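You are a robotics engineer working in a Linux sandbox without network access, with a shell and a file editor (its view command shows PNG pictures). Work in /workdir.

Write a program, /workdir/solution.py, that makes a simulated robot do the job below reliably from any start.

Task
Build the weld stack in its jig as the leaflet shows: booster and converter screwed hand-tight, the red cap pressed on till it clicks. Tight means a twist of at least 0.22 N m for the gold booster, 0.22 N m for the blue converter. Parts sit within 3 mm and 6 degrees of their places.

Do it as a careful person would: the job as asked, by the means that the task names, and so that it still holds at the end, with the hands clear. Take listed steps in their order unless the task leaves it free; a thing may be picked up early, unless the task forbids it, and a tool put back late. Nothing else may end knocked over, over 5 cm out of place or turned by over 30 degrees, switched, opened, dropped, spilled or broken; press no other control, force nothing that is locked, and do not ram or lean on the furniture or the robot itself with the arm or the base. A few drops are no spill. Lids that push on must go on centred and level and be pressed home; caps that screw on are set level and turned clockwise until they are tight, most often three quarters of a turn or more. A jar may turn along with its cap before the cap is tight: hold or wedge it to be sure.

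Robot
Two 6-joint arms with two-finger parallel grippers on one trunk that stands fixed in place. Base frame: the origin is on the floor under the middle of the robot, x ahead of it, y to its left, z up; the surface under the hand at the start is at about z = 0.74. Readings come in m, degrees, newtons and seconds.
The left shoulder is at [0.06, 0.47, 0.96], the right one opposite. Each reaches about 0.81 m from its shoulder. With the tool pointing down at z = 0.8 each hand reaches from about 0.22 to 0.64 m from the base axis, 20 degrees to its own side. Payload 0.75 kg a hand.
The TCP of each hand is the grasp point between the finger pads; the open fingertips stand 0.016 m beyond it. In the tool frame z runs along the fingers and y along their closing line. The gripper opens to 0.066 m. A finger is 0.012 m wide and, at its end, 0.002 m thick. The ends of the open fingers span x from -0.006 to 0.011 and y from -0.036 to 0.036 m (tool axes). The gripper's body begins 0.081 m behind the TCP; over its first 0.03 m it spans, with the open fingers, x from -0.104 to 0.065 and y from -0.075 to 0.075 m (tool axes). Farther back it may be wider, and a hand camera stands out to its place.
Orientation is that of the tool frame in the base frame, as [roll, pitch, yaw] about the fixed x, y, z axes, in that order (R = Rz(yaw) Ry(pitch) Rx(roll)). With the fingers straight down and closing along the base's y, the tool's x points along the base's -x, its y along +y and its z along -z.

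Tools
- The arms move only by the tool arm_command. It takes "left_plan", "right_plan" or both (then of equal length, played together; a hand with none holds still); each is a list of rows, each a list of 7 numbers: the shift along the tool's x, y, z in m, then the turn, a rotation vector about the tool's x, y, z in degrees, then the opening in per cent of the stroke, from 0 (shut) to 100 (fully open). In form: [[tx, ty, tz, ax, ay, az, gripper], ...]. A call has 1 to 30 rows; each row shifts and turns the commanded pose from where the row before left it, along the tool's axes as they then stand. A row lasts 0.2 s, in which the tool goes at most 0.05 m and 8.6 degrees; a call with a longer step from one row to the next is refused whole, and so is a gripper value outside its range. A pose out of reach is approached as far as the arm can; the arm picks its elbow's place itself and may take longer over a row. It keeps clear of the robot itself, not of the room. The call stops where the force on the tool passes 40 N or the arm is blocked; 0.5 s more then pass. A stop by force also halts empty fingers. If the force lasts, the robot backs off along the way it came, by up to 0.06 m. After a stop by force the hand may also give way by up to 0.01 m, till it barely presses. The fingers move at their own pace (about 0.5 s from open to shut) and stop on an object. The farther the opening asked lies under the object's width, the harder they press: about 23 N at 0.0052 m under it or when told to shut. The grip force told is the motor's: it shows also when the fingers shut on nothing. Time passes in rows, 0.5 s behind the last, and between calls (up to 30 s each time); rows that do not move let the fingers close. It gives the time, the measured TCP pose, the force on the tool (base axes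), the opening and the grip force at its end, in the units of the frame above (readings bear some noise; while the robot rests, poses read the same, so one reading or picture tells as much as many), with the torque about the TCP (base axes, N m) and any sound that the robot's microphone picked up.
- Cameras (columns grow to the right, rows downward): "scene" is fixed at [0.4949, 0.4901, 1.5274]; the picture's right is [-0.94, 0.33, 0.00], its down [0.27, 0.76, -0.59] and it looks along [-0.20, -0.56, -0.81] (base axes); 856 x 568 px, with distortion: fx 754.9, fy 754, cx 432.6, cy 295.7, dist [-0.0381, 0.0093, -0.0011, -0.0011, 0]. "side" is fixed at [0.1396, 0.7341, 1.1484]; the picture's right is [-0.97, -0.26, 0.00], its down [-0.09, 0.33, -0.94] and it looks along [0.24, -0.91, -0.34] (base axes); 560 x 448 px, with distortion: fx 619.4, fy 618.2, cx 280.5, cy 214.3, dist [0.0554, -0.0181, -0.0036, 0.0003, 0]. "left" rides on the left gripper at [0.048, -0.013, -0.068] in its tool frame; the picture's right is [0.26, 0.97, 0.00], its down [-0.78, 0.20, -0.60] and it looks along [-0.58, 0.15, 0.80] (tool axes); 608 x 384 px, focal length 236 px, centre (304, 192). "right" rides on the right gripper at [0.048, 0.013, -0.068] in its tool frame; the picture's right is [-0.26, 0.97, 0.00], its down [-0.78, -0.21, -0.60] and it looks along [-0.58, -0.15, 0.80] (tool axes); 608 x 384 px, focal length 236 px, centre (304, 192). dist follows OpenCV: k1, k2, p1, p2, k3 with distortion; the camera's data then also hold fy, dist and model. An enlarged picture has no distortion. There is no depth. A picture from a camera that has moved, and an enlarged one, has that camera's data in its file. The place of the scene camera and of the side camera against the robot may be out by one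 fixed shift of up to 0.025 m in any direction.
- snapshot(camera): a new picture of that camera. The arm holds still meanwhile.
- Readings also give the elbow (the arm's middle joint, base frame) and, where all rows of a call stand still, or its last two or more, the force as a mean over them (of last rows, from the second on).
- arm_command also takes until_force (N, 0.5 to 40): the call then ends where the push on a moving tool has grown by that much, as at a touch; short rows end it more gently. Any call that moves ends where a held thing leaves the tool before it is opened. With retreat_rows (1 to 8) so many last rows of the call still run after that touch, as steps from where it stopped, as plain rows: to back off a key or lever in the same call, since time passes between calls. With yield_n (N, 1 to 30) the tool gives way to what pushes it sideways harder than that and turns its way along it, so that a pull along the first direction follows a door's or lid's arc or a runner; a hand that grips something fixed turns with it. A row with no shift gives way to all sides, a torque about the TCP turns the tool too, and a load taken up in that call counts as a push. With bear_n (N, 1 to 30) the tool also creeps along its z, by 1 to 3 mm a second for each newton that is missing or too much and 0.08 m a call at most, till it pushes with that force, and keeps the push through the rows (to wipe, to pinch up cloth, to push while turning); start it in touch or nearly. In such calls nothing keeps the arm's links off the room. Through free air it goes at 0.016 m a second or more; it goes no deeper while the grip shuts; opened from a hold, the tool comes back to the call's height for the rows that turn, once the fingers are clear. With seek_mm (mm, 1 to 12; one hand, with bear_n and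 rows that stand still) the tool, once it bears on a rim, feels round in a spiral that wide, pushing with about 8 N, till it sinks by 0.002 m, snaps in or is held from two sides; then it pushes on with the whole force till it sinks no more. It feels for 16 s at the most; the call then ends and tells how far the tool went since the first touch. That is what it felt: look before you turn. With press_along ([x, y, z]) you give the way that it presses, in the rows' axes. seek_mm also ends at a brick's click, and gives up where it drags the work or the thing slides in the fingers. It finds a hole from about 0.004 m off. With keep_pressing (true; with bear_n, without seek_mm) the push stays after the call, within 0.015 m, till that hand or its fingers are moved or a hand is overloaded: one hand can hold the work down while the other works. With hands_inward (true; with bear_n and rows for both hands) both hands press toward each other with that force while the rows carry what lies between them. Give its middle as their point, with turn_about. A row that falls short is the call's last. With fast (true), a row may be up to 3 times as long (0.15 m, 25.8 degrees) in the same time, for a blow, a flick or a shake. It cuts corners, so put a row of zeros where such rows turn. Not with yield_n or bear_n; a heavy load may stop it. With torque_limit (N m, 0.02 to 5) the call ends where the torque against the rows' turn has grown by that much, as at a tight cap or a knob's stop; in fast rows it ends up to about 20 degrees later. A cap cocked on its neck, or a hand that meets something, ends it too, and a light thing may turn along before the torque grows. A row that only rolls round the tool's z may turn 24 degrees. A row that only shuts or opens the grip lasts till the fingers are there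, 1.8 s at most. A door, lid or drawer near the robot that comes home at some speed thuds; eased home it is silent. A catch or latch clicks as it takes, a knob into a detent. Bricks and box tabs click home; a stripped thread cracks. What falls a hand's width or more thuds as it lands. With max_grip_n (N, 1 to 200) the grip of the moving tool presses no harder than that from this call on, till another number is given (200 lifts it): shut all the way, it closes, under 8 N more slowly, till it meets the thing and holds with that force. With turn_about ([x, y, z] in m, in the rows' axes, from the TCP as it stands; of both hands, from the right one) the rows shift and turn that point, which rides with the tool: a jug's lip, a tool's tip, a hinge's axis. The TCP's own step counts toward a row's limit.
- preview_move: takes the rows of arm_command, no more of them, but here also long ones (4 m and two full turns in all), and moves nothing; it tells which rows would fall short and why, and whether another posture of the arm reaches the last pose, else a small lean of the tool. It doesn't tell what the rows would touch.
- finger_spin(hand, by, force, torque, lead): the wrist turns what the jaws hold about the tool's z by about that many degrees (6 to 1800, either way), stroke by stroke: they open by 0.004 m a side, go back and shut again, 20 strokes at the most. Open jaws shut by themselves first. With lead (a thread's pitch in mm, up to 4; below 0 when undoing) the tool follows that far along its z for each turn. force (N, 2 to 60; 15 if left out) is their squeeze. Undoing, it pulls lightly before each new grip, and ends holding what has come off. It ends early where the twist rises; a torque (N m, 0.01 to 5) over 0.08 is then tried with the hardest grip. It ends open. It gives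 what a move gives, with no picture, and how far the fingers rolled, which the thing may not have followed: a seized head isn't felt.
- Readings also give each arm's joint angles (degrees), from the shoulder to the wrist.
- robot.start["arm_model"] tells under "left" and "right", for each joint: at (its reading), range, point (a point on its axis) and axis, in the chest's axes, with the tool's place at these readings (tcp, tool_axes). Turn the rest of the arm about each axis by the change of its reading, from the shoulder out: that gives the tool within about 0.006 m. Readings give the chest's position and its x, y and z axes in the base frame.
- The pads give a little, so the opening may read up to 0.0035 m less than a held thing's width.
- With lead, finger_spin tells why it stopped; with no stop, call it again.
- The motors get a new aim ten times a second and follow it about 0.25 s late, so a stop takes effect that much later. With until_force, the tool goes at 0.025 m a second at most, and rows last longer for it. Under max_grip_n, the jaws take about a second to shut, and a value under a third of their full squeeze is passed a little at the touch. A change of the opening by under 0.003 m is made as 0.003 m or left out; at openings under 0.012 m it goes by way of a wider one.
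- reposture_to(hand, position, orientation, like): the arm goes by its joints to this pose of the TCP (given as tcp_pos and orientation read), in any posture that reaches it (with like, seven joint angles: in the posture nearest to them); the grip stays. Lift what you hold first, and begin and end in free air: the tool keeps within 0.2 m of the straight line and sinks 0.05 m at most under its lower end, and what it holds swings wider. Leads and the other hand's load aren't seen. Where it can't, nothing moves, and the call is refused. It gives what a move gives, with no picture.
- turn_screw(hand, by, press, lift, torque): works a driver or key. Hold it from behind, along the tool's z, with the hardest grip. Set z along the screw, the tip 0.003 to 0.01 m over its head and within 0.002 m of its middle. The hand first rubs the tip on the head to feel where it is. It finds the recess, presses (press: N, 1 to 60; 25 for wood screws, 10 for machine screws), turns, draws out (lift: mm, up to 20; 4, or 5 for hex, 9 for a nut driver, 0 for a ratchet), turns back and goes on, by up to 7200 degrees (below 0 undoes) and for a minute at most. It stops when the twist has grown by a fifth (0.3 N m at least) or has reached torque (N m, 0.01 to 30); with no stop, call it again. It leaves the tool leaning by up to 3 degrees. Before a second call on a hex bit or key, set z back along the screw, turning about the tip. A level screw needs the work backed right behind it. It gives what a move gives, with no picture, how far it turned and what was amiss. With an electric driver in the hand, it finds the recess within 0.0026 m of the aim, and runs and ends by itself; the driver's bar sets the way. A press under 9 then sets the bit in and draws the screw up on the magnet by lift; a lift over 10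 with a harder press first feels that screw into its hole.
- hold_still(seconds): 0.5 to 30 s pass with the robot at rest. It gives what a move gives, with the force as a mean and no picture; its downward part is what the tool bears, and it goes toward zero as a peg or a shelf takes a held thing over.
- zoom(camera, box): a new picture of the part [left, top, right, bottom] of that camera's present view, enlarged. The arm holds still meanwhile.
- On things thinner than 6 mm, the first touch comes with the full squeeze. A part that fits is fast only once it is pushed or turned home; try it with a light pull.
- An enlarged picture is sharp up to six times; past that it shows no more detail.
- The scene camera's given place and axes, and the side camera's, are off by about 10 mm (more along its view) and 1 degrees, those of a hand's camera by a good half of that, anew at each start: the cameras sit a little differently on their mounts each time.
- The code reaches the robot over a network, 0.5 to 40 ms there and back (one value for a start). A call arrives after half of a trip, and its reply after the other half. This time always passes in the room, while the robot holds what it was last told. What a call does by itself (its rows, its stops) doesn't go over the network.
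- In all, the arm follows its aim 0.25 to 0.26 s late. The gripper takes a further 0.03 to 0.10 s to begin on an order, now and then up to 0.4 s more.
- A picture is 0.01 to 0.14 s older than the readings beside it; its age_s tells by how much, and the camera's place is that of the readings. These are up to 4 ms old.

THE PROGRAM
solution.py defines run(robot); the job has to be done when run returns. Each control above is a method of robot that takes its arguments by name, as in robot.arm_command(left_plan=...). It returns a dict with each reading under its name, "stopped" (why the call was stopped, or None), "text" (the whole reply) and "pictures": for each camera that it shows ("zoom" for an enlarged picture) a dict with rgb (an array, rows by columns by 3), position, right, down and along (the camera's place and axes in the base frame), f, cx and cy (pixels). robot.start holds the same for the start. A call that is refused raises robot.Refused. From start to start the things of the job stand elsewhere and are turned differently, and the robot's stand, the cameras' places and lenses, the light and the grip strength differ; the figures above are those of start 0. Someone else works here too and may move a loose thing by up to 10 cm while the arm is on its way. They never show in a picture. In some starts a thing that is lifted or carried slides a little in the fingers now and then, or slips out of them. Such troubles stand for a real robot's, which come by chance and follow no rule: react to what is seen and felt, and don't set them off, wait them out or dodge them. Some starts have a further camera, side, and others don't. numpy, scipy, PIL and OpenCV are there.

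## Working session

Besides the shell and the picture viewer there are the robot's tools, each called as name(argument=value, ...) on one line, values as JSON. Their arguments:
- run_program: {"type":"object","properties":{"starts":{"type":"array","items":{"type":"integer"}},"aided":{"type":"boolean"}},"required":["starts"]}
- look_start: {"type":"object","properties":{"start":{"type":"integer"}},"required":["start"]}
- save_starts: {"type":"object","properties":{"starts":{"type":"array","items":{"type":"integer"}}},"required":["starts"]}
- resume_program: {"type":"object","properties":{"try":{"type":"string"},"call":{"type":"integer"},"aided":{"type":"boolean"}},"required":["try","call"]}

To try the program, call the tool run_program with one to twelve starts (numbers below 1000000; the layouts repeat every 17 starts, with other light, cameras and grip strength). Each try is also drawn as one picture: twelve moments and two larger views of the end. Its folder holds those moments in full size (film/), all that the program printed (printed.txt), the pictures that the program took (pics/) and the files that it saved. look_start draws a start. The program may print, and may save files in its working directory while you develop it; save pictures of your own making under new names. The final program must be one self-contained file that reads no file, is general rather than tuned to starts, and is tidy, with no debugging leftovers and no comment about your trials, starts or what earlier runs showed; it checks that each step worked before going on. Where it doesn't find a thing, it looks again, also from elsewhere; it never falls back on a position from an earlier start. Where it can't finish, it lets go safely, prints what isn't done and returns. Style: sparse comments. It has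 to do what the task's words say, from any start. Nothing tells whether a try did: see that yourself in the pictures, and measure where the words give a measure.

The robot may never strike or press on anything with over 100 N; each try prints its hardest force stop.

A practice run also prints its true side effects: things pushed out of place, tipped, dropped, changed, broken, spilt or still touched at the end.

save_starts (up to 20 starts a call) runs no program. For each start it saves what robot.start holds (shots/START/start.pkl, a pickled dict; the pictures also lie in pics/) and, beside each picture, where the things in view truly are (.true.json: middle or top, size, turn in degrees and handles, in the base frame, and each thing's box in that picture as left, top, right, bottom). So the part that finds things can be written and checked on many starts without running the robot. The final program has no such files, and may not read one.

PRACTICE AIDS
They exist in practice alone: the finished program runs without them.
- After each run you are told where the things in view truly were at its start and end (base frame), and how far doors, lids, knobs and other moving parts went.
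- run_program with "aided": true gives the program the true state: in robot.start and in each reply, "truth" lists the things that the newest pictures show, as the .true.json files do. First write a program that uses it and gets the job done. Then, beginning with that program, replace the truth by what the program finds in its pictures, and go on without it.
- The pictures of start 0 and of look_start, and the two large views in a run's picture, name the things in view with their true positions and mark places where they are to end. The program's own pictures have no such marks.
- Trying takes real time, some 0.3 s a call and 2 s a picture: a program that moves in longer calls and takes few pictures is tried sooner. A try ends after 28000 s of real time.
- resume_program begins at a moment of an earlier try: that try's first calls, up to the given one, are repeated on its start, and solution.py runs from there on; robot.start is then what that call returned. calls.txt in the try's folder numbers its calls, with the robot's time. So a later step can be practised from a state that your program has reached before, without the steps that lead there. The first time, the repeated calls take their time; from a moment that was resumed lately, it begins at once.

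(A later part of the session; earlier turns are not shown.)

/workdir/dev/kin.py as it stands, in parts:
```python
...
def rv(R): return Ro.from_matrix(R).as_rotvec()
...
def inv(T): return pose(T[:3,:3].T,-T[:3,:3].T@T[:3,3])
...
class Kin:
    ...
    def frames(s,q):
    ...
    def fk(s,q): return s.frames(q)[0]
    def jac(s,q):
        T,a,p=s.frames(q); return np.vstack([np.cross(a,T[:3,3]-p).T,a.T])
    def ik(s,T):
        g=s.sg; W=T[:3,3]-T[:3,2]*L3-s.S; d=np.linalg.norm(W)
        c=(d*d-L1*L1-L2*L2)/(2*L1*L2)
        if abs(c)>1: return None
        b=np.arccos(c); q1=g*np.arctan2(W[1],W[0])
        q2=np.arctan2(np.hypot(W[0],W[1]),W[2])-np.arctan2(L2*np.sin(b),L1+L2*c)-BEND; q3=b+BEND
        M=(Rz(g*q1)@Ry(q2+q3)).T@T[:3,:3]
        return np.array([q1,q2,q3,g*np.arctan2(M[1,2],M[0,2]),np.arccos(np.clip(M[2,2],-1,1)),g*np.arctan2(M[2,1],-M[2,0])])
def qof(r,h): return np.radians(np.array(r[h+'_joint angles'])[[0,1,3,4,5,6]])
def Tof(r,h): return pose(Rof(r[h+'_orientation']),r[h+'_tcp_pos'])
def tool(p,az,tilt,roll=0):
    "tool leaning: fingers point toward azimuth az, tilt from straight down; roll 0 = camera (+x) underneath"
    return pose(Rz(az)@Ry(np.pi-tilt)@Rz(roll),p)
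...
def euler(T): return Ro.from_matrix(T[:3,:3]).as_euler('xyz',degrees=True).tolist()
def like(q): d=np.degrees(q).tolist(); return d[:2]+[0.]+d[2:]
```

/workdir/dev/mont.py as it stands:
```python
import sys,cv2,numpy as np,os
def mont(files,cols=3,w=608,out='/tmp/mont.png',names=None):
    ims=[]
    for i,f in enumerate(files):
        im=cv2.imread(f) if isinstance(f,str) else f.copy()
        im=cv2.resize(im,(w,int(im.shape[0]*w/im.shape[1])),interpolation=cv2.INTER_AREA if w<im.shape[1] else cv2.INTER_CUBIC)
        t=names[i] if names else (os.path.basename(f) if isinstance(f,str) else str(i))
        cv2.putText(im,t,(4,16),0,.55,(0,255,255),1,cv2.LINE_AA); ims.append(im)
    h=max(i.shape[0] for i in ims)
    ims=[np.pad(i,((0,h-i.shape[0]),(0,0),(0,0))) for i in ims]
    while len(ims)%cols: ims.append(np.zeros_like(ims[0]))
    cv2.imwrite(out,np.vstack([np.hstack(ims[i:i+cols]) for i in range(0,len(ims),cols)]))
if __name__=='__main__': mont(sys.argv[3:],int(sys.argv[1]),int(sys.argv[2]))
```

View /tmp/mont.png

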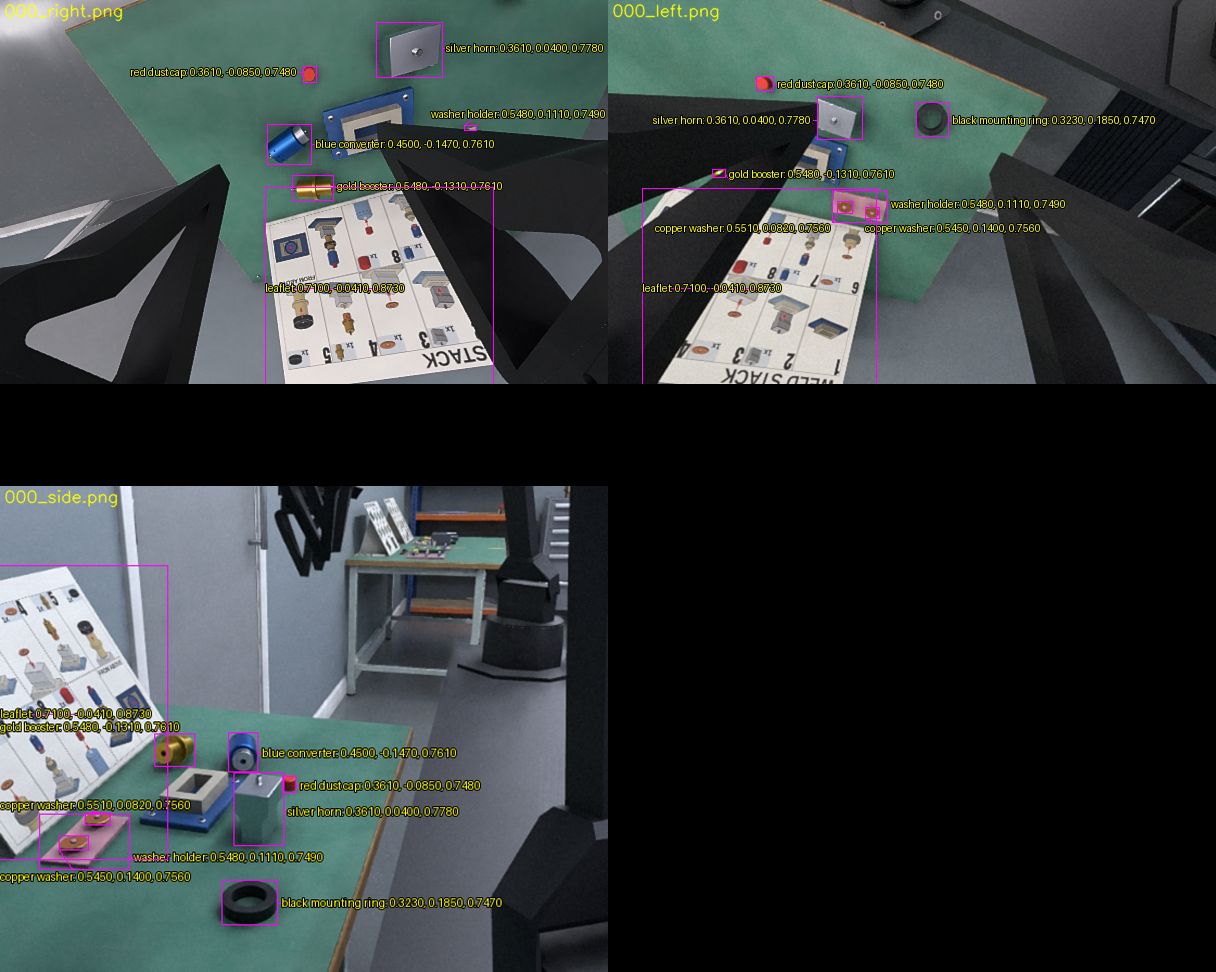

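```bash
cd /workdir; cat > dev/layouts.py <<'E'
import json,glob
def layout(s):
    th={}
    for f in glob.glob(f'/workdir/shots/{s}/pics/*.true.json'):
        for t in json.load(open(f))['things']:
            th.setdefault(t['name'],[])
            if t['centre'] not in [x['centre'] for x in th[t['name']]]: th[t['name']].append(t)
    return th
if __name__=='__main__':
  for s in range(17):
    th=layout(s)
    print(s,' '.join('%s(%.2f,%.2f,%d)'%(k.split()[-1][:5],*t['centre'][:2],t['yaw']) for k,v in sorted(th.items()) for t in v))
E
python3 dev/layouts.py; python3 dev/mont.py 3 520 $(for s in 1 2 3 4 5 6 7 8 9; do echo shots/$s/pics/000_scene.png; done)
```

```text
0 ring(0.32,0.18,24) conve(0.45,-0.15,111) washe(0.55,0.14,-84) washe(0.55,0.08,-84) boost(0.55,-0.13,-93) leafl(0.71,-0.04,-87) cap(0.36,-0.09,89) horn(0.36,0.04,89) holde(0.55,0.11,-84)
1 ring(0.41,-0.01,-139) conve(0.57,0.14,62) washe(0.54,0.27,-88) washe(0.54,0.21,-88) boost(0.50,-0.21,-4) cap(0.46,-0.11,-8) horn(0.44,0.29,54) holde(0.54,0.24,-88)
2 ring(0.37,-0.22,-81) conve(0.37,-0.09,-54) washe(0.50,0.10,-86) washe(0.51,0.05,-86) boost(0.33,0.08,-19) cap(0.48,-0.28,32) horn(0.42,0.07,109) holde(0.51,0.08,-86)
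3 ring(0.34,0.21,124) conve(0.50,-0.20,19) washe(0.48,0.27,-110) washe(0.46,0.22,-110) boost(0.35,-0.14,-53) leafl(0.73,-0.03,-92) cap(0.30,-0.23,-47) horn(0.58,-0.06,-91) holde(0.47,0.25,-110)
4 ring(0.34,0.34,-3) conve(0.51,-0.24,43) washe(0.49,0.27,-123) washe(0.46,0.22,-123) boost(0.59,0.13,-3) leafl(0.74,0.02,-88) cap(0.38,-0.09,-142) horn(0.35,0.15,86) holde(0.48,0.25,-123)
5 ring(0.38,0.27,139) conve(0.29,-0.14,-174) washe(0.50,0.23,-121) washe(0.47,0.18,-121) boost(0.36,-0.20,35) leafl(0.67,-0.03,-89) cap(0.51,-0.11,55) horn(0.29,-0.01,-139) holde(0.48,0.20,-121)
6 ring(0.34,0.14,149) conve(0.32,-0.06,42) washe(0.54,0.24,-88) washe(0.54,0.19,-88) boost(0.54,0.01,23) leafl(0.70,-0.03,-87) cap(0.54,-0.31,108) horn(0.42,0.24,98) holde(0.54,0.21,-88)
7 ring(0.29,0.16,25) conve(0.47,-0.14,33) washe(0.39,0.18,-74) washe(0.41,0.13,-74) boost(0.43,-0.26,25) leafl(0.65,0.08,-91) cap(0.26,-0.34,32) horn(0.50,-0.03,-61) holde(0.40,0.16,-74)
8 ring(0.35,-0.05,147) conve(0.29,-0.14,125) washe(0.47,0.10,-85) washe(0.47,0.04,-85) boost(0.58,-0.10,120) leafl(0.73,-0.12,-90) cap(0.30,-0.25,32) horn(0.34,0.10,173) holde(0.47,0.07,-85)
9 ring(0.31,0.10,68) conve(0.57,-0.16,48) washe(0.44,0.06,-64) washe(0.46,0.01,-64) boost(0.60,-0.43,138) leafl(0.73,-0.16,-90) cap(0.39,-0.45,-61) horn(0.34,-0.04,-10) holde(0.45,0.03,-64)
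10 ring(0.34,0.12,55) conve(0.57,-0.21,-116) washe(0.55,0.15,-72) washe(0.57,0.09,-72) boost(0.41,-0.28,-106) leafl(0.72,-0.01,-88) cap(0.36,-0.17,-32) horn(0.35,-0.02,133) holde(0.56,0.12,-72)
11 ring(0.30,0.10,81) conve(0.32,-0.13,-177) washe(0.63,0.20,-98) washe(0.62,0.15,-98) boost(0.49,-0.15,66) leafl(0.68,-0.12,-91) cap(0.43,-0.11,-177) horn(0.47,0.31,-34)
12 ring(0.31,0.06,-103) conve(0.52,-0.21,-55) washe(0.55,0.13,-87) washe(0.55,0.07,-87) boost(0.55,-0.06,-38) leafl(0.72,-0.05,-88) cap(0.47,-0.29,125) horn(0.43,0.17,-100) holde(0.55,0.10,-87)
13 ring(0.57,-0.04,-54) conve(0.39,-0.16,161) washe(0.44,0.17,-90) washe(0.44,0.11,-90) boost(0.31,-0.19,88) leafl(0.73,-0.11,-90) cap(0.56,-0.13,26) horn(0.35,0.03,169) holde(0.44,0.14,-90)
14 ring(0.34,0.05,98) conve(0.57,-0.10,-95) washe(0.47,0.25,-126) washe(0.43,0.21,-126) boost(0.29,-0.28,-139) cap(0.56,0.10,-77) horn(0.33,-0.06,50) holde(0.45,0.23,-126)
15 ring(0.39,0.22,178) conve(0.61,-0.14,36) washe(0.56,0.16,-97) washe(0.55,0.10,-97) boost(0.39,-0.39,-118) cap(0.48,-0.35,85) horn(0.36,0.10,164) holde(0.56,0.13,-97)
16 ring(0.26,0.20,10) conve(0.52,-0.16,146) washe(0.50,0.12,-79) washe(0.51,0.07,-79) boost(0.29,-0.09,-125) leafl(0.68,-0.12,-90) cap(0.41,-0.21,-134) horn(0.50,0.25,-123) holde(0.50,0.10,-79)
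```

View /tmp/mont.png

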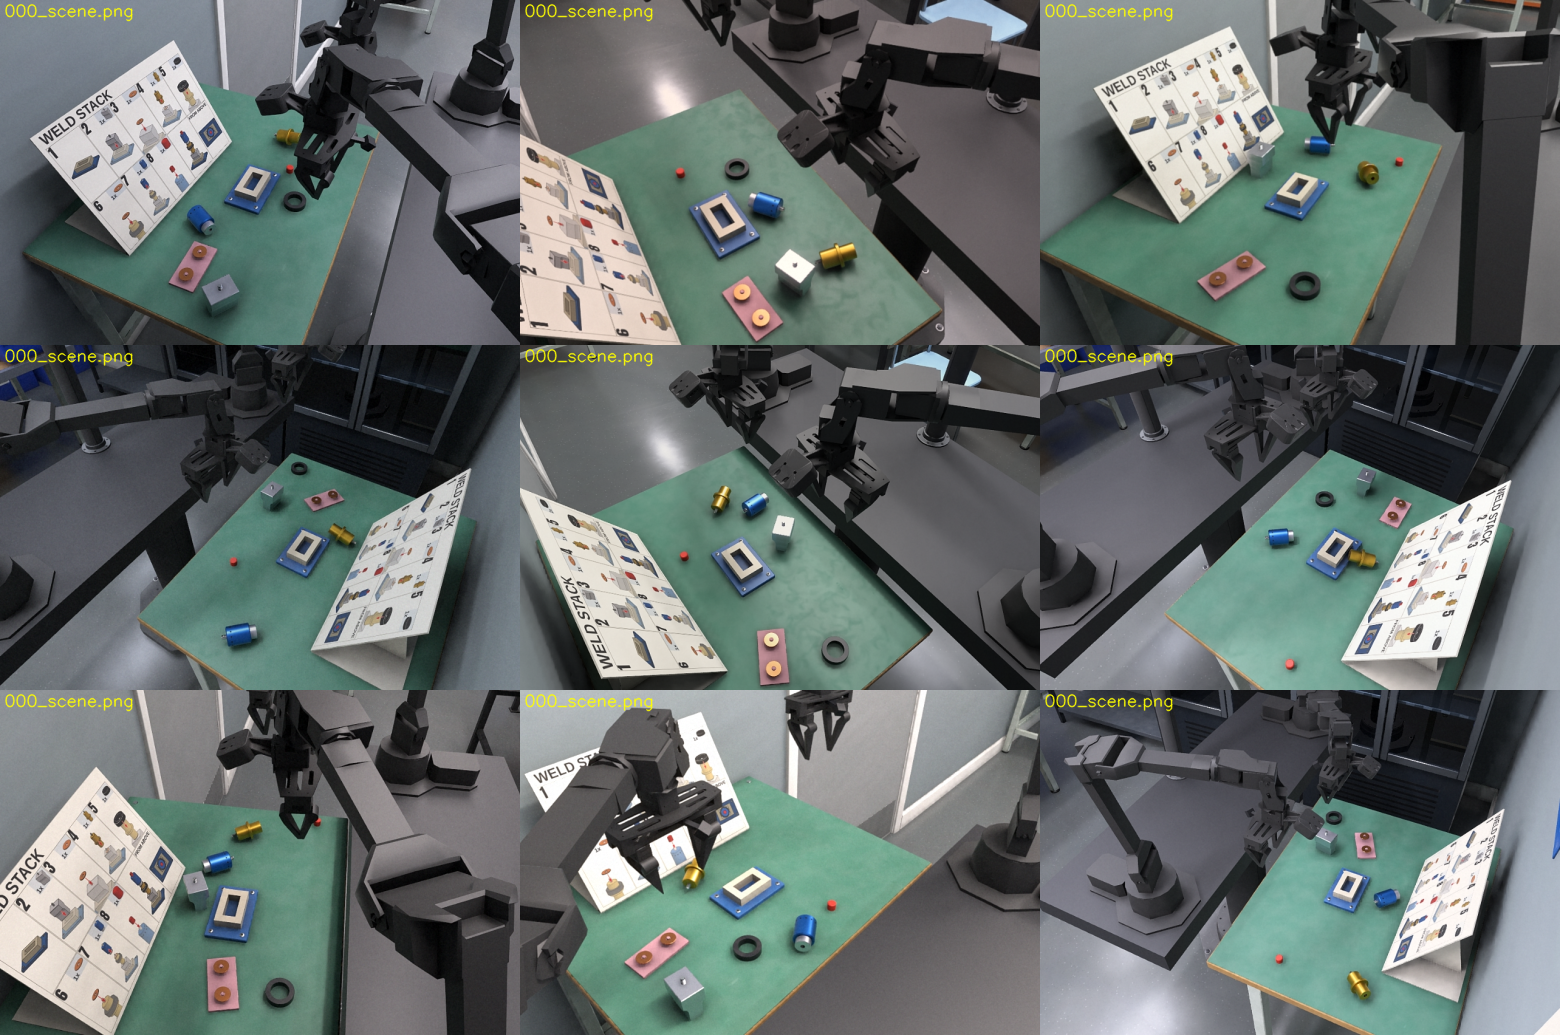

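```bash
cd /workdir; cat > dev/ana3.py <<'E'
import sys; sys.path.insert(0,'/workdir/dev')
from kin import *; import pickle
def qfine(k,r,h):
    q0=q=qof(r,h); T=Tof(r,h); El=np.array(r[h+'_elbow'])
    for _ in range(2):
        F,a,p=k.frames(q); Je=np.cross(a,p[2]-p).T; Je[:,2:]=0
        e=np.r_[(T[:3,3]-F[:3,3])/6e-5,rv(T[:3,:3]@F[:3,:3].T)/6e-4,(El-p[2])/6e-5,(q0-q)/5e-4]; J=k.jac(q)
        J=np.vstack([J[:3]/6e-5,J[3:]/6e-4,Je/6e-5,np.eye(6)/5e-4])
        q=q+np.linalg.lstsq(J,e,rcond=None)[0]
    return q,e
def grav(k,q):
    T,a,p=k.frames(q); E,W=p[2],p[3]
    return np.array([[np.cross(c-p[j],[0,0,-1.])@a[j]*(j<n) for c,n in((E,2),(W,3),(W+T[:3,2]*.1,6),(W+T[:3,0]*.1,6))] for j in range(6)])
if __name__=='__main__':
  for sn in(0,7,8,17):
    log=pickle.load(open(f'runs/006_start{sn}/log.pkl','rb'))
    print(log[0]['chest position'],log[0]['chest axes'])
    for h in('right','left'):
        k=Kin(h); R=[]; prev=None
        for r in log:
            if r['kind']=='hold' and r['hand']==h:
                q,res=qfine(k,r,h); e=k.ik(r['cmd'])-q
                tau=k.jac(q).T@np.r_[r.get(h+'_mean force',r[h+'_force']),r[h+'_wrist_torque']]
                if prev is not None: R.append((e,tau,grav(k,q),q-prev,res))
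                prev=q
        e,tau,g,dq,res=[np.array(x) for x in zip(*R)]
        print(sn,h,'res',res.std(0).round(1),res.mean(0).round(1))
        for j in range(6):
            A=np.c_[tau[:,j],g[:,j],np.ones(len(e))]; x=np.linalg.lstsq(A,np.degrees(e[:,j]),rcond=1e-6)[0]
            s=np.sign(dq[:,j]); ok=abs(dq[:,j])>.03
            print('  J%d'%(j+1),x.round(2),'rms %.3f'%(np.degrees(e[:,j])-A@x).std(),'tau+ %.2f+-%.2f tau- %.2f+-%.2f'%(tau[ok&(s>0),j].mean(),tau[ok&(s>0),j].std(),tau[ok&(s<0),j].mean(),tau[ok&(s<0),j].std()))
  print(log[5]['text'])
E
python3 dev/ana3.py
```

```text
[-0.0001, 0.0001, 0.96] [[1.0, 0.0004, 0.0], [-0.0004, 1.0, 0.0], [0.0, 0.0, 1.0]]
0 right res [1.2 1.3 1.3 1.  1.3 0.9 3.6 3.9 4.1 1.2 1.6 1.5 0.9 1.2 0.6] [ 0.3  0.2 -0.3  0.4 -0.1 -0.5 -0.1  0.3  0.2  0.2  0.1  0.1 -0.1  0.5 -0.5]
  J1 [-0.07  0.    0.    0.    0.   -0.  ] rms 0.120 tau+ -0.02+-0.30 tau- 0.05+-0.32
  J2 [  0.53  18.21 -44.91  24.83   8.98   0.25] rms 0.791 tau+ 0.26+-0.55 tau- 0.13+-0.46
  J3 [-0.34  0.    6.13 -9.07 -0.88  0.9 ] rms 0.412 tau+ -1.12+-0.32 tau- 1.10+-0.60
  J4 [ 0.03  0.    0.   -3.12  0.91  0.01] rms 0.205 tau+ 0.02+-0.11 tau- 0.02+-0.10
  J5 [ 0.08  0.    0.    0.69  1.8  -0.01] rms 0.339 tau+ 0.31+-0.58 tau- -0.55+-0.55
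  J6 [-0.75  0.    0.   -0.   -1.19  0.04] rms 0.225 tau+ -0.01+-0.03 tau- 0.01+-0.03
0 left res [1.1 1.  1.2 1.1 1.  0.8 3.6 4.  4.5 1.2 1.4 1.5 1.2 1.3 0.5] [-0.1 -0.  -0.1 -0.5 -0.6  0.6  0.3 -1.1  1.  -0.2 -0.3  0.1 -0.1  0.2 -0.5]
  J1 [-0.23  0.    0.    0.    0.    0.01] rms 0.144 tau+ -0.08+-0.29 tau- 0.11+-0.18
  J2 [ -0.07  18.41 -20.5   10.96  -1.28  -0.07] rms 1.012 tau+ 0.16+-0.50 tau- 0.18+-0.36
  J3 [-0.34  0.    0.94 -4.82  1.33  0.62] rms 0.212 tau+ -0.98+-0.30 tau- 1.07+-0.40
  J4 [ 0.49 -0.   -0.   -9.15  0.15  0.09] rms 0.179 tau+ -0.00+-0.06 tau- 0.00+-0.07
  J5 [ 0.17 -0.   -0.   -1.26 -1.01 -0.08] rms 0.213 tau+ 0.34+-0.75 tau- -0.37+-0.63
  J6 [-0.8  -0.    0.    0.   -2.37  0.  ] rms 0.295 tau+ -0.00+-0.02 tau- -0.00+-0.03
[0.0002, 0.0001, 0.9599] [[1.0, 0.0, 0.0], [0.0, 1.0, 0.0], [0.0, 0.0, 1.0]]
7 right res [1.  1.1 1.1 1.2 0.9 0.7 3.1 3.4 4.5 1.2 1.5 1.5 1.1 1.2 0.5] [-0.5  0.1  0.   0.6 -0.5 -0.6  1.4 -0.5 -0.2  0.5 -0.3  0.1 -0.8  0.1 -0.5]
  J1 [-0.2   0.    0.    0.    0.   -0.02] rms 0.148 tau+ -0.14+-0.21 tau- 0.08+-0.22
  J2 [  0.47  -2.22 -64.    69.02   9.94  -8.23] rms 0.774 tau+ 0.10+-0.49 tau- 0.17+-0.25
  J3 [-0.23  0.   -2.27 -2.98 -1.61  1.65] rms 0.264 tau+ -0.87+-0.29 tau- 0.82+-0.59
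  J4 [-0.02 -0.    0.   -9.71 -0.86  0.02] rms 0.235 tau+ -0.01+-0.11 tau- 0.01+-0.07
  J5 [ 0.04  0.    0.   -4.2   0.63 -0.03] rms 0.347 tau+ 0.25+-0.77 tau- -0.35+-0.58
  J6 [-2.31  0.   -0.   -0.    0.5  -0.12] rms 0.233 tau+ -0.02+-0.03 tau- -0.00+-0.02
7 left res [1.  1.4 1.2 1.2 1.2 0.9 3.6 3.7 3.7 1.2 1.4 1.7 1.2 1.  0.6] [-0.1 -0.3 -0.3 -0.4 -0.4  0.6 -0.4  0.7 -1.1  0.1 -0.4  0.2 -0.4  0.5 -0.5]
  J1 [-0.18  0.    0.    0.    0.    0.01] rms 0.157 tau+ -0.04+-0.23 tau- 0.02+-0.34
  J2 [  0.15  16.58  12.97 -11.   -13.91   0.68] rms 0.806 tau+ 0.43+-0.57 tau- 0.05+-0.45
  J3 [-0.34 -0.   -2.23  1.24  0.2  -0.07] rms 0.225 tau+ -1.21+-0.35 tau- 1.51+-0.34
  J4 [ -0.33  -0.     0.   -11.74  -2.39   0.05] rms 0.257 tau+ 0.01+-0.14 tau- 0.00+-0.09
  J5 [ 0.21  0.   -0.   -5.33 -0.6  -0.11] rms 0.256 tau+ 0.87+-0.60 tau- -0.47+-0.67
  J6 [-4.45  0.    0.    0.    6.23  0.04] rms 0.288 tau+ 0.00+-0.03 tau- 0.02+-0.01
[0.0, 0.0001, 0.9598] [[1.0, 0.0, 0.0], [0.0, 1.0, 0.0], [0.0, 0.0, 1.0]]
8 right res [1.4 1.1 1.3 1.2 1.2 0.7 4.  3.7 4.4 1.1 1.3 1.4 1.2 1.4 0.5] [-0.1  0.1 -0.2  0.5 -0.6 -0.4 -0.4 -0.1 -1.1  0.2 -0.3  0.  -0.4  0.2 -0.5]
  J1 [-0.23  0.    0.    0.    0.    0.  ] rms 0.148 tau+ -0.14+-0.21 tau- -0.00+-0.19
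  J2 [  0.56   9.92  17.52 -39.55   6.54   4.75] rms 0.845 tau+ 0.32+-0.47 tau- 0.07+-0.32
  J3 [-0.3   0.    1.57 -4.65 -1.02  0.89] rms 0.228 tau+ -0.99+-0.35 tau- 1.21+-0.36
  J4 [ 0.42  0.    0.   -9.33 -1.55 -0.  ] rms 0.210 tau+ 0.00+-0.09 tau- 0.01+-0.12
  J5 [ 0.09  0.    0.   -3.32  0.48 -0.01] rms 0.282 tau+ 0.44+-0.78 tau- -0.32+-0.65
  J6 [ 6.7   0.    0.    0.    7.48 -0.03] rms 0.229 tau+ 0.01+-0.02 tau- -0.01+-0.01
8 left res [1.6 1.3 1.2 0.8 1.1 0.9 4.5 5.3 5.  1.4 1.3 1.6 1.4 1.3 0.7] [-0.1 -0.1 -0.2 -0.7 -0.2  0.4  0.7  0.3  0.4  0.4 -0.1  0.  -0.3  0.5 -0.4]
  J1 [-0.13  0.    0.    0.    0.    0.02] rms 0.122 tau+ -0.19+-0.33 tau- 0.24+-0.38
  J2 [ -0.03 -13.   -35.41  47.92   7.86 -10.26] rms 1.019 tau+ 0.33+-0.37 tau- 0.16+-0.48
  J3 [-0.32 -0.   -6.25 14.71  0.53 -3.43] rms 0.279 tau+ -1.07+-0.54 tau- 1.13+-0.41
  J4 [ -0.18  -0.    -0.   -14.05  -3.61  -0.01] rms 0.182 tau+ -0.04+-0.08 tau- 0.02+-0.09
  J5 [  0.01  -0.    -0.   -15.87  -1.08   0.27] rms 0.262 tau+ 0.33+-0.91 tau- -0.18+-0.85
  J6 [-0.58  0.    0.    0.    2.3   0.02] rms 0.296 tau+ -0.01+-0.02 tau- -0.00+-0.03
[0.0, -0.0, 0.9599] [[1.0, 0.0004, 0.0], [-0.0004, 1.0, 0.0], [0.0, 0.0, 1.0]]
17 right res [1.3 1.1 1.2 1.  1.1 0.8 3.6 4.1 4.7 1.2 1.2 1.8 1.3 1.4 0.7] [-0.1 -0.1  0.   0.6 -0.5 -0.8 -0.6  0.6  0.4 -0.2 -0.5  0.4 -0.2 -0.  -0.7]
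  J1 [-0.04  0.    0.    0.    0.   -0.  ] rms 0.122 tau+ -0.01+-0.29 tau- 0.04+-0.27
  J2 [  0.63  21.89 -41.16  19.27   7.79   1.01] rms 0.850 tau+ 0.29+-0.55 tau- 0.08+-0.40
  J3 [-0.35 -0.   -5.29  3.52  1.42 -0.23] rms 0.278 tau+ -1.12+-0.33 tau- 1.05+-0.59
  J4 [ 0.11  0.    0.   -3.13  1.2   0.05] rms 0.210 tau+ 0.02+-0.11 tau- 0.00+-0.09
  J5 [ 0.12 -0.    0.   -6.22 -1.42 -0.09] rms 0.356 tau+ 0.20+-0.61 tau- -0.57+-0.58
  J6 [-1.07  0.   -0.    0.   -4.54 -0.01] rms 0.261 tau+ -0.01+-0.02 tau- -0.00+-0.02
17 left res [1.4 1.2 1.3 0.9 1.  1.  3.3 3.4 3.6 1.3 1.5 1.6 1.3 1.3 0.7] [ 0.1  0.1  0.1 -0.4 -0.4  0.7 -0.2 -1.3 -0.4 -0.  -0.6  0.8  0.1  0.2 -0.6]
  J1 [-0.08  0.    0.    0.    0.   -0.  ] rms 0.120 tau+ -0.07+-0.31 tau- 0.11+-0.17
  J2 [  0.2   21.29 -22.77   8.89   0.06   0.85] rms 0.976 tau+ 0.23+-0.46 tau- 0.15+-0.31
  J3 [-0.3  -0.    4.   -4.74 -1.37  0.38] rms 0.151 tau+ -0.95+-0.36 tau- 1.12+-0.38
  J4 [-0.4   0.    0.   -7.53 -0.05  0.08] rms 0.163 tau+ -0.02+-0.08 tau- -0.01+-0.07
  J5 [ 0.16 -0.   -0.   -1.3   0.61 -0.05] rms 0.175 tau+ 0.34+-0.74 tau- -0.36+-0.67
  J6 [-0.96 -0.    0.    0.   -0.88 -0.01] rms 0.264 tau+ -0.01+-0.02 tau- 0.00+-0.03
1.78 times; it has an f, cx and cy of its own
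```

```bash
cd /workdir; cat > dev/exp4.py <<'E'
from kin import *; import pickle,os
from ana3 import qfine
def run(robot):
    h='right'; k=Kin(h); log=[]
    def rec(r,qc,tag):
        q,_=qfine(k,r,h); log.append(dict(t=r['time'],qc=qc.copy(),q=q,tag=tag,F=r.get(h+'_mean force',r[h+'_force']),M=r[h+'_wrist_torque'],p=r[h+'_tcp_pos'])); return q
    robot.reposture_to(hand='left',position=[.33,.4,1.02],orientation=[180,0,180])
    T=tool([.465,-.012,.9],.85,np.radians(35)); q0=k.ik(T); qc=q0.copy()
    rec(robot.reposture_to(hand=h,position=T[:3,3].tolist(),orientation=euler(T),like=like(q0)),qc,'go')
    def path(qs,tag):
        nonlocal qc
        rows=[]
        for q in qs:
            D=inv(k.fk(qc))@k.fk(q); rows.append(np.r_[D[:3,3],np.degrees(rv(D[:3,:3])),100].tolist()); qc=q.copy()
        return rec(robot.arm_command(right_plan=rows),qc,tag)
    for i in range(5): rec(robot.hold_still(seconds=1),qc,'hold')
    step=np.radians([.06,.4,.2,.12,.12,.12])
    for g,n in((1,8),(-1,16),(1,16),(-1,8)):
        for i in range(n): path([qc+g*step],'tri')
        for i in range(4): rec(robot.hold_still(seconds=1),qc,'hold')
    for g,n in((1,8),(-1,16),(1,16),(-1,8)):
        path([qc+g*step*(i+1) for i in range(n)],'ramp')
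        for i in range(2): rec(robot.hold_still(seconds=1),qc,'hold')
    for rep in range(4):
        path([q0+(-1)**rep*step*8],'off')
        path([q0+(-1)**(i//2)*step*5*(1-i/28) for i in range(29)]+[q0],'dith')
        rec(robot.hold_still(seconds=2),qc,'hold')
    for g in(1,-1):
        path([qc+g*step*(i+1) for i in range(8)],'ramp')
        for i in range(3):
            T=k.fk(qc); rec(robot.reposture_to(hand=h,position=T[:3,3].tolist(),orientation=euler(T),like=like(qc)),qc,'go')
    pickle.dump(log,open('log.pkl','wb'))
    for l in log: print('%5.1f %-4s'%(l['t'],l['tag']),np.degrees(l['qc']-q0).round(2),np.degrees(l['q']-q0).round(2),l['F'],l['M'])
E
cat > solution.py <<'E'
import sys
sys.path.insert(0,'/workdir/dev')
from exp4 import run
E
```

```text
(no output)
```

run_program(starts=[0])

```text
start 0: the program crashed; ended at 97 s after 85 calls; force stops 0; side effects: none; picture: runs/007_start0/film.png
truly, at the start (base frame, m): silver horn middle [0.361, 0.04, 0.778], turned 89.0 degrees; copper washer middle [0.545, 0.14, 0.756], turned -84.0 degrees; black mounting ring middle [0.323, 0.185, 0.747], turned 24.0 degrees; copper washer middle [0.551, 0.082, 0.756], turned -84.0 degrees; gold booster middle [0.548, -0.131, 0.761], turned -93.0 degrees; blue converter middle [0.45, -0.147, 0.761], turned 111.0 degrees; red dust cap middle [0.361, -0.085, 0.748], turned 89.0 degrees; washer holder middle [0.548, 0.111, 0.749], turned -84.0 degrees; leaflet middle [0.71, -0.041, 0.873], turned -87.0 degrees
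truly, at the end (base frame, m): silver horn middle [0.361, 0.04, 0.778], turned 89.0 degrees; copper washer middle [0.545, 0.14, 0.756], turned -84.0 degrees; black mounting ring middle [0.323, 0.185, 0.747], turned 24.0 degrees; copper washer middle [0.551, 0.082, 0.756], turned -84.0 degrees; gold booster middle [0.548, -0.131, 0.761], turned -93.0 degrees; blue converter middle [0.45, -0.147, 0.761], turned 111.0 degrees; red dust cap middle [0.361, -0.085, 0.748], turned 89.0 degrees; washer holder middle [0.548, 0.111, 0.749], turned -84.0 degrees; leaflet middle [0.71, -0.041, 0.873], turned -87.0 degrees
Traceback (most recent call last):
  File "/workdir/dev/exp4.py", line 26, in run
    path([q0+(-1)**(i//2)*step*5*(1-i/28) for i in range(29)]+[q0],'dith')
    ~~~~^^^^^^^^^^^^^^^^^^^^^^^^^^^^^^^^^^^^^^^^^^^^^^^^^^^^^^^^^^^^^^^^^^
  File "/workdir/dev/exp4.py", line 15, in path
    return rec(robot.arm_command(right_plan=rows),qc,tag)
               ~~~~~~~~~~~~~~~~~^^^^^^^^^^^^^^^^^
Refused: row 3 steps farther than a row can; nothing moved
```

```bash
cd /workdir; sed -i 's/path(\[q0+(-1)\*\*(i\/\/2)\*step\*5\*(1-i\/28) for i in range(29)\]+\[q0\]/path([q0+np.sin(np.pi*(i+1)\/2)*step*5*(1-i\/28) for i in range(29)]+[q0]/; s/path(\[q0+(-1)\*\*rep\*step\*8\]/path([q0+(-1)**rep*step*k_ for k_ in (2,4)]/' dev/exp4.py; grep -n "dith\|'off'" dev/exp4.py
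```

```text
25:        path([q0+(-1)**rep*step*k_ for k_ in (2,4)],'off')
26:        path([q0+np.sin(np.pi*(i+1)/2)*step*5*(1-i/28) for i in range(29)]+[q0],'dith')
```

run_program(starts=[0])

```text
start 0: the program crashed; ended at 107 s after 88 calls; force stops 0; side effects: none; picture: runs/008_start0/film.png
truly, at the start (base frame, m): silver horn middle [0.361, 0.04, 0.778], turned 89.0 degrees; copper washer middle [0.545, 0.14, 0.756], turned -84.0 degrees; black mounting ring middle [0.323, 0.185, 0.747], turned 24.0 degrees; copper washer middle [0.551, 0.082, 0.756], turned -84.0 degrees; gold booster middle [0.548, -0.131, 0.761], turned -93.0 degrees; blue converter middle [0.45, -0.147, 0.761], turned 111.0 degrees; red dust cap middle [0.361, -0.085, 0.748], turned 89.0 degrees; washer holder middle [0.548, 0.111, 0.749], turned -84.0 degrees; leaflet middle [0.71, -0.041, 0.873], turned -87.0 degrees
truly, at the end (base frame, m): silver horn middle [0.361, 0.04, 0.778], turned 89.0 degrees; copper washer middle [0.545, 0.14, 0.756], turned -84.0 degrees; black mounting ring middle [0.323, 0.185, 0.747], turned 24.0 degrees; copper washer middle [0.551, 0.082, 0.756], turned -84.0 degrees; gold booster middle [0.548, -0.131, 0.761], turned -93.0 degrees; blue converter middle [0.45, -0.147, 0.761], turned 111.0 degrees; red dust cap middle [0.361, -0.085, 0.748], turned 89.0 degrees; washer holder middle [0.548, 0.111, 0.749], turned -84.0 degrees; leaflet middle [0.71, -0.041, 0.873], turned -87.0 degrees
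Traceback (most recent call last):
  File "/workdir/dev/exp4.py", line 26, in run
    path([q0+np.sin(np.pi*(i+1)/2)*step*5*(1-i/28) for i in range(29)]+[q0],'dith')
    ~~~~^^^^^^^^^^^^^^^^^^^^^^^^^^^^^^^^^^^^^^^^^^^^^^^^^^^^^^^^^^^^^^^^^^^^^^^^^^^
  File "/workdir/dev/exp4.py", line 15, in path
    return rec(robot.arm_command(right_plan=rows),qc,tag)
               ~~~~~~~~~~~~~~~~~^^^^^^^^^^^^^^^^^
Refused: row 1 steps farther than a row can; nothing moved
```

```bash
cd /workdir; python3 - <<'E'
s=open('dev/exp4.py').read()
s=s.replace("""            D=inv(k.fk(qc))@k.fk(q); rows.append(np.r_[D[:3,3],np.degrees(rv(D[:3,:3])),100].tolist()); qc=q.copy()
        return rec(robot.arm_command(right_plan=rows),qc,tag)""","""            n=int(np.linalg.norm((k.fk(qc)-k.fk(q))[:3,3])/.045)+1
            for x in np.linspace(qc,q,n+1)[1:]:
                D=inv(k.fk(qc))@k.fk(x); rows.append(np.r_[D[:3,3],np.degrees(rv(D[:3,:3])),100].tolist()); qc=x.copy()
        for i in range(0,len(rows),30): r=robot.arm_command(right_plan=rows[i:i+30])
        return rec(r,qc,tag)""").replace("range(29)]","range(28)]")
open('dev/exp4.py','w').write(s)
E
```

```text
(no output)
```

run_program(starts=[0])

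```text
start 0: the program ran to its end; ended at 144 s after 103 calls; force stops 0; side effects: none; picture: runs/009_start0/film.png
truly, at the start (base frame, m): silver horn middle [0.361, 0.04, 0.778], turned 89.0 degrees; copper washer middle [0.545, 0.14, 0.756], turned -84.0 degrees; black mounting ring middle [0.323, 0.185, 0.747], turned 24.0 degrees; copper washer middle [0.551, 0.082, 0.756], turned -84.0 degrees; gold booster middle [0.548, -0.131, 0.761], turned -93.0 degrees; blue converter middle [0.45, -0.147, 0.761], turned 111.0 degrees; red dust cap middle [0.361, -0.085, 0.748], turned 89.0 degrees; washer holder middle [0.548, 0.111, 0.749], turned -84.0 degrees; leaflet middle [0.71, -0.041, 0.873], turned -87.0 degrees
truly, at the end (base frame, m): silver horn middle [0.361, 0.04, 0.778], turned 89.0 degrees; copper washer middle [0.545, 0.14, 0.756], turned -84.0 degrees; black mounting ring middle [0.323, 0.185, 0.747], turned 24.0 degrees; copper washer middle [0.551, 0.082, 0.756], turned -84.0 degrees; gold booster middle [0.548, -0.131, 0.761], turned -93.0 degrees; blue converter middle [0.45, -0.147, 0.761], turned 111.0 degrees; red dust cap middle [0.361, -0.085, 0.748], turned 89.0 degrees; washer holder middle [0.548, 0.111, 0.749], turned -84.0 degrees; leaflet middle [0.71, -0.041, 0.873], turned -87.0 degrees
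26 -0.1 ] [0.5, -0.3, -1.1] [-0.09, 0.09, 0.01]
 94.4 hold [ 0.  0.  0. -0.  0.  0.] [ 0.08  2.37  1.12 -0.14  0.26 -0.1 ] [-0.2, -0.28, -1.62] [-0.06, 0.05, -0.03]
 95.9 hold [ 0.  0.  0. -0.  0.  0.] [ 0.08  2.34  1.02 -0.14  0.31 -0.1 ] [0.22, 0.24, -1.88] [-0.05, 0.06, 0.0]
 96.9 off  [0.24 1.6  0.8  0.48 0.48 0.48] [0.12 2.27 1.07 0.67 0.28 0.24] [1.3, 2.1, 1.2] [-0.05, -0.02, -0.02]
103.2 dith [0. 0. 0. 0. 0. 0.] [ 0.01  1.25  0.74 -0.12  0.17  0.  ] [-0.7, -0.4, -0.2] [-0.05, 0.09, 0.04]
105.8 hold [0. 0. 0. 0. 0. 0.] [ 0.01  1.25  0.7  -0.12  0.11  0.  ] [-0.04, -0.19, -0.15] [-0.02, 0.08, 0.03]
106.7 off  [-0.24 -1.6  -0.8  -0.48 -0.48 -0.48] [-0.13  0.84  0.39 -0.43 -0.2  -0.23] [0.0, -0.4, -1.1] [-0.01, 0.01, 0.01]
113.3 dith [0. 0. 0. 0. 0. 0.] [ 0.03  1.33  0.85 -0.08  0.01  0.12] [-0.6, 0.1, 0.3] [-0.02, 0.03, -0.02]
115.8 hold [0. 0. 0. 0. 0. 0.] [ 0.04  1.25  0.88 -0.09 -0.02  0.1 ] [-0.05, -0.14, -0.18] [-0.05, 0.03, 0.01]
116.7 off  [0.24 1.6  0.8  0.48 0.48 0.48] [0.16 1.74 0.9  0.12 0.47 0.83] [0.7, 0.2, 0.2] [0.11, -0.07, -0.01]
123.1 dith [0. 0. 0. 0. 0. 0.] [ 0.1   1.65  0.44  0.07 -0.12 -0.18] [2.6, 3.7, -0.1] [-0.07, 0.09, -0.01]
125.6 hold [0. 0. 0. 0. 0. 0.] [ 0.09  1.63  0.49  0.06 -0.13 -0.18] [2.32, 2.74, -0.12] [-0.07, 0.05, 0.0]
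126.7 off  [-0.24 -1.6  -0.8  -0.48 -0.48 -0.48] [-0.04  0.89  0.29 -0.76 -0.22 -0.22] [1.5, 0.7, -2.2] [-0.08, 0.07, -0.01]
133.2 dith [0. 0. 0. 0. 0. 0.] [ 0.03  1.07  0.77 -0.52  0.19  0.66] [-0.2, -1.3, -1.2] [0.01, -0.01, -0.02]
135.7 hold [0. 0. 0. 0. 0. 0.] [ 0.05  1.06  0.71 -0.51  0.16  0.67] [-0.81, -1.09, -0.61] [0.02, -0.02, 0.01]
137.9 ramp [0.48 3.2  1.6  0.96 0.96 0.96] [0.31 3.39 1.94 0.83 0.66 0.98] [0.1, -0.7, 0.7] [0.08, -0.11, -0.01]
138.6 go   [0.48 3.2  1.6  0.96 0.96 0.96] [0.36 3.52 1.96 0.77 0.73 1.02] [-1.5, -1.1, 0.8] [0.07, -0.11, -0.03]
139.4 go   [0.48 3.2  1.6  0.96 0.96 0.96] [0.36 3.52 1.98 0.78 0.72 1.02] [-0.5, -0.9, 0.2] [0.06, -0.09, 0.01]
140.1 go   [0.48 3.2  1.6  0.96 0.96 0.96] [0.36 3.6  1.91 0.77 0.79 1.02] [-0.8, -2.5, 0.8] [0.02, -0.08, 0.02]
142.2 ramp [0. 0. 0. 0. 0. 0.] [0.13 2.73 0.69 0.19 0.49 0.19] [0.0, 1.6, -2.5] [-0.06, 0.06, -0.02]
143.0 go   [0. 0. 0. 0. 0. 0.] [ 0.12  2.68  0.62 -0.11  0.29  0.19] [1.1, 1.1, -0.6] [-0.07, 0.09, -0.01]
143.7 go   [0. 0. 0. 0. 0. 0.] [ 0.11  2.66  0.61 -0.11  0.23  0.22] [1.6, 1.5, -1.6] [-0.07, 0.07, 0.0]
144.5 go   [0. 0. 0. 0. 0. 0.] [ 0.15  2.6   0.64 -0.18  0.19  0.26] [0.1, -0.1, -0.4] [-0.04, 0.07, -0.03]
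```

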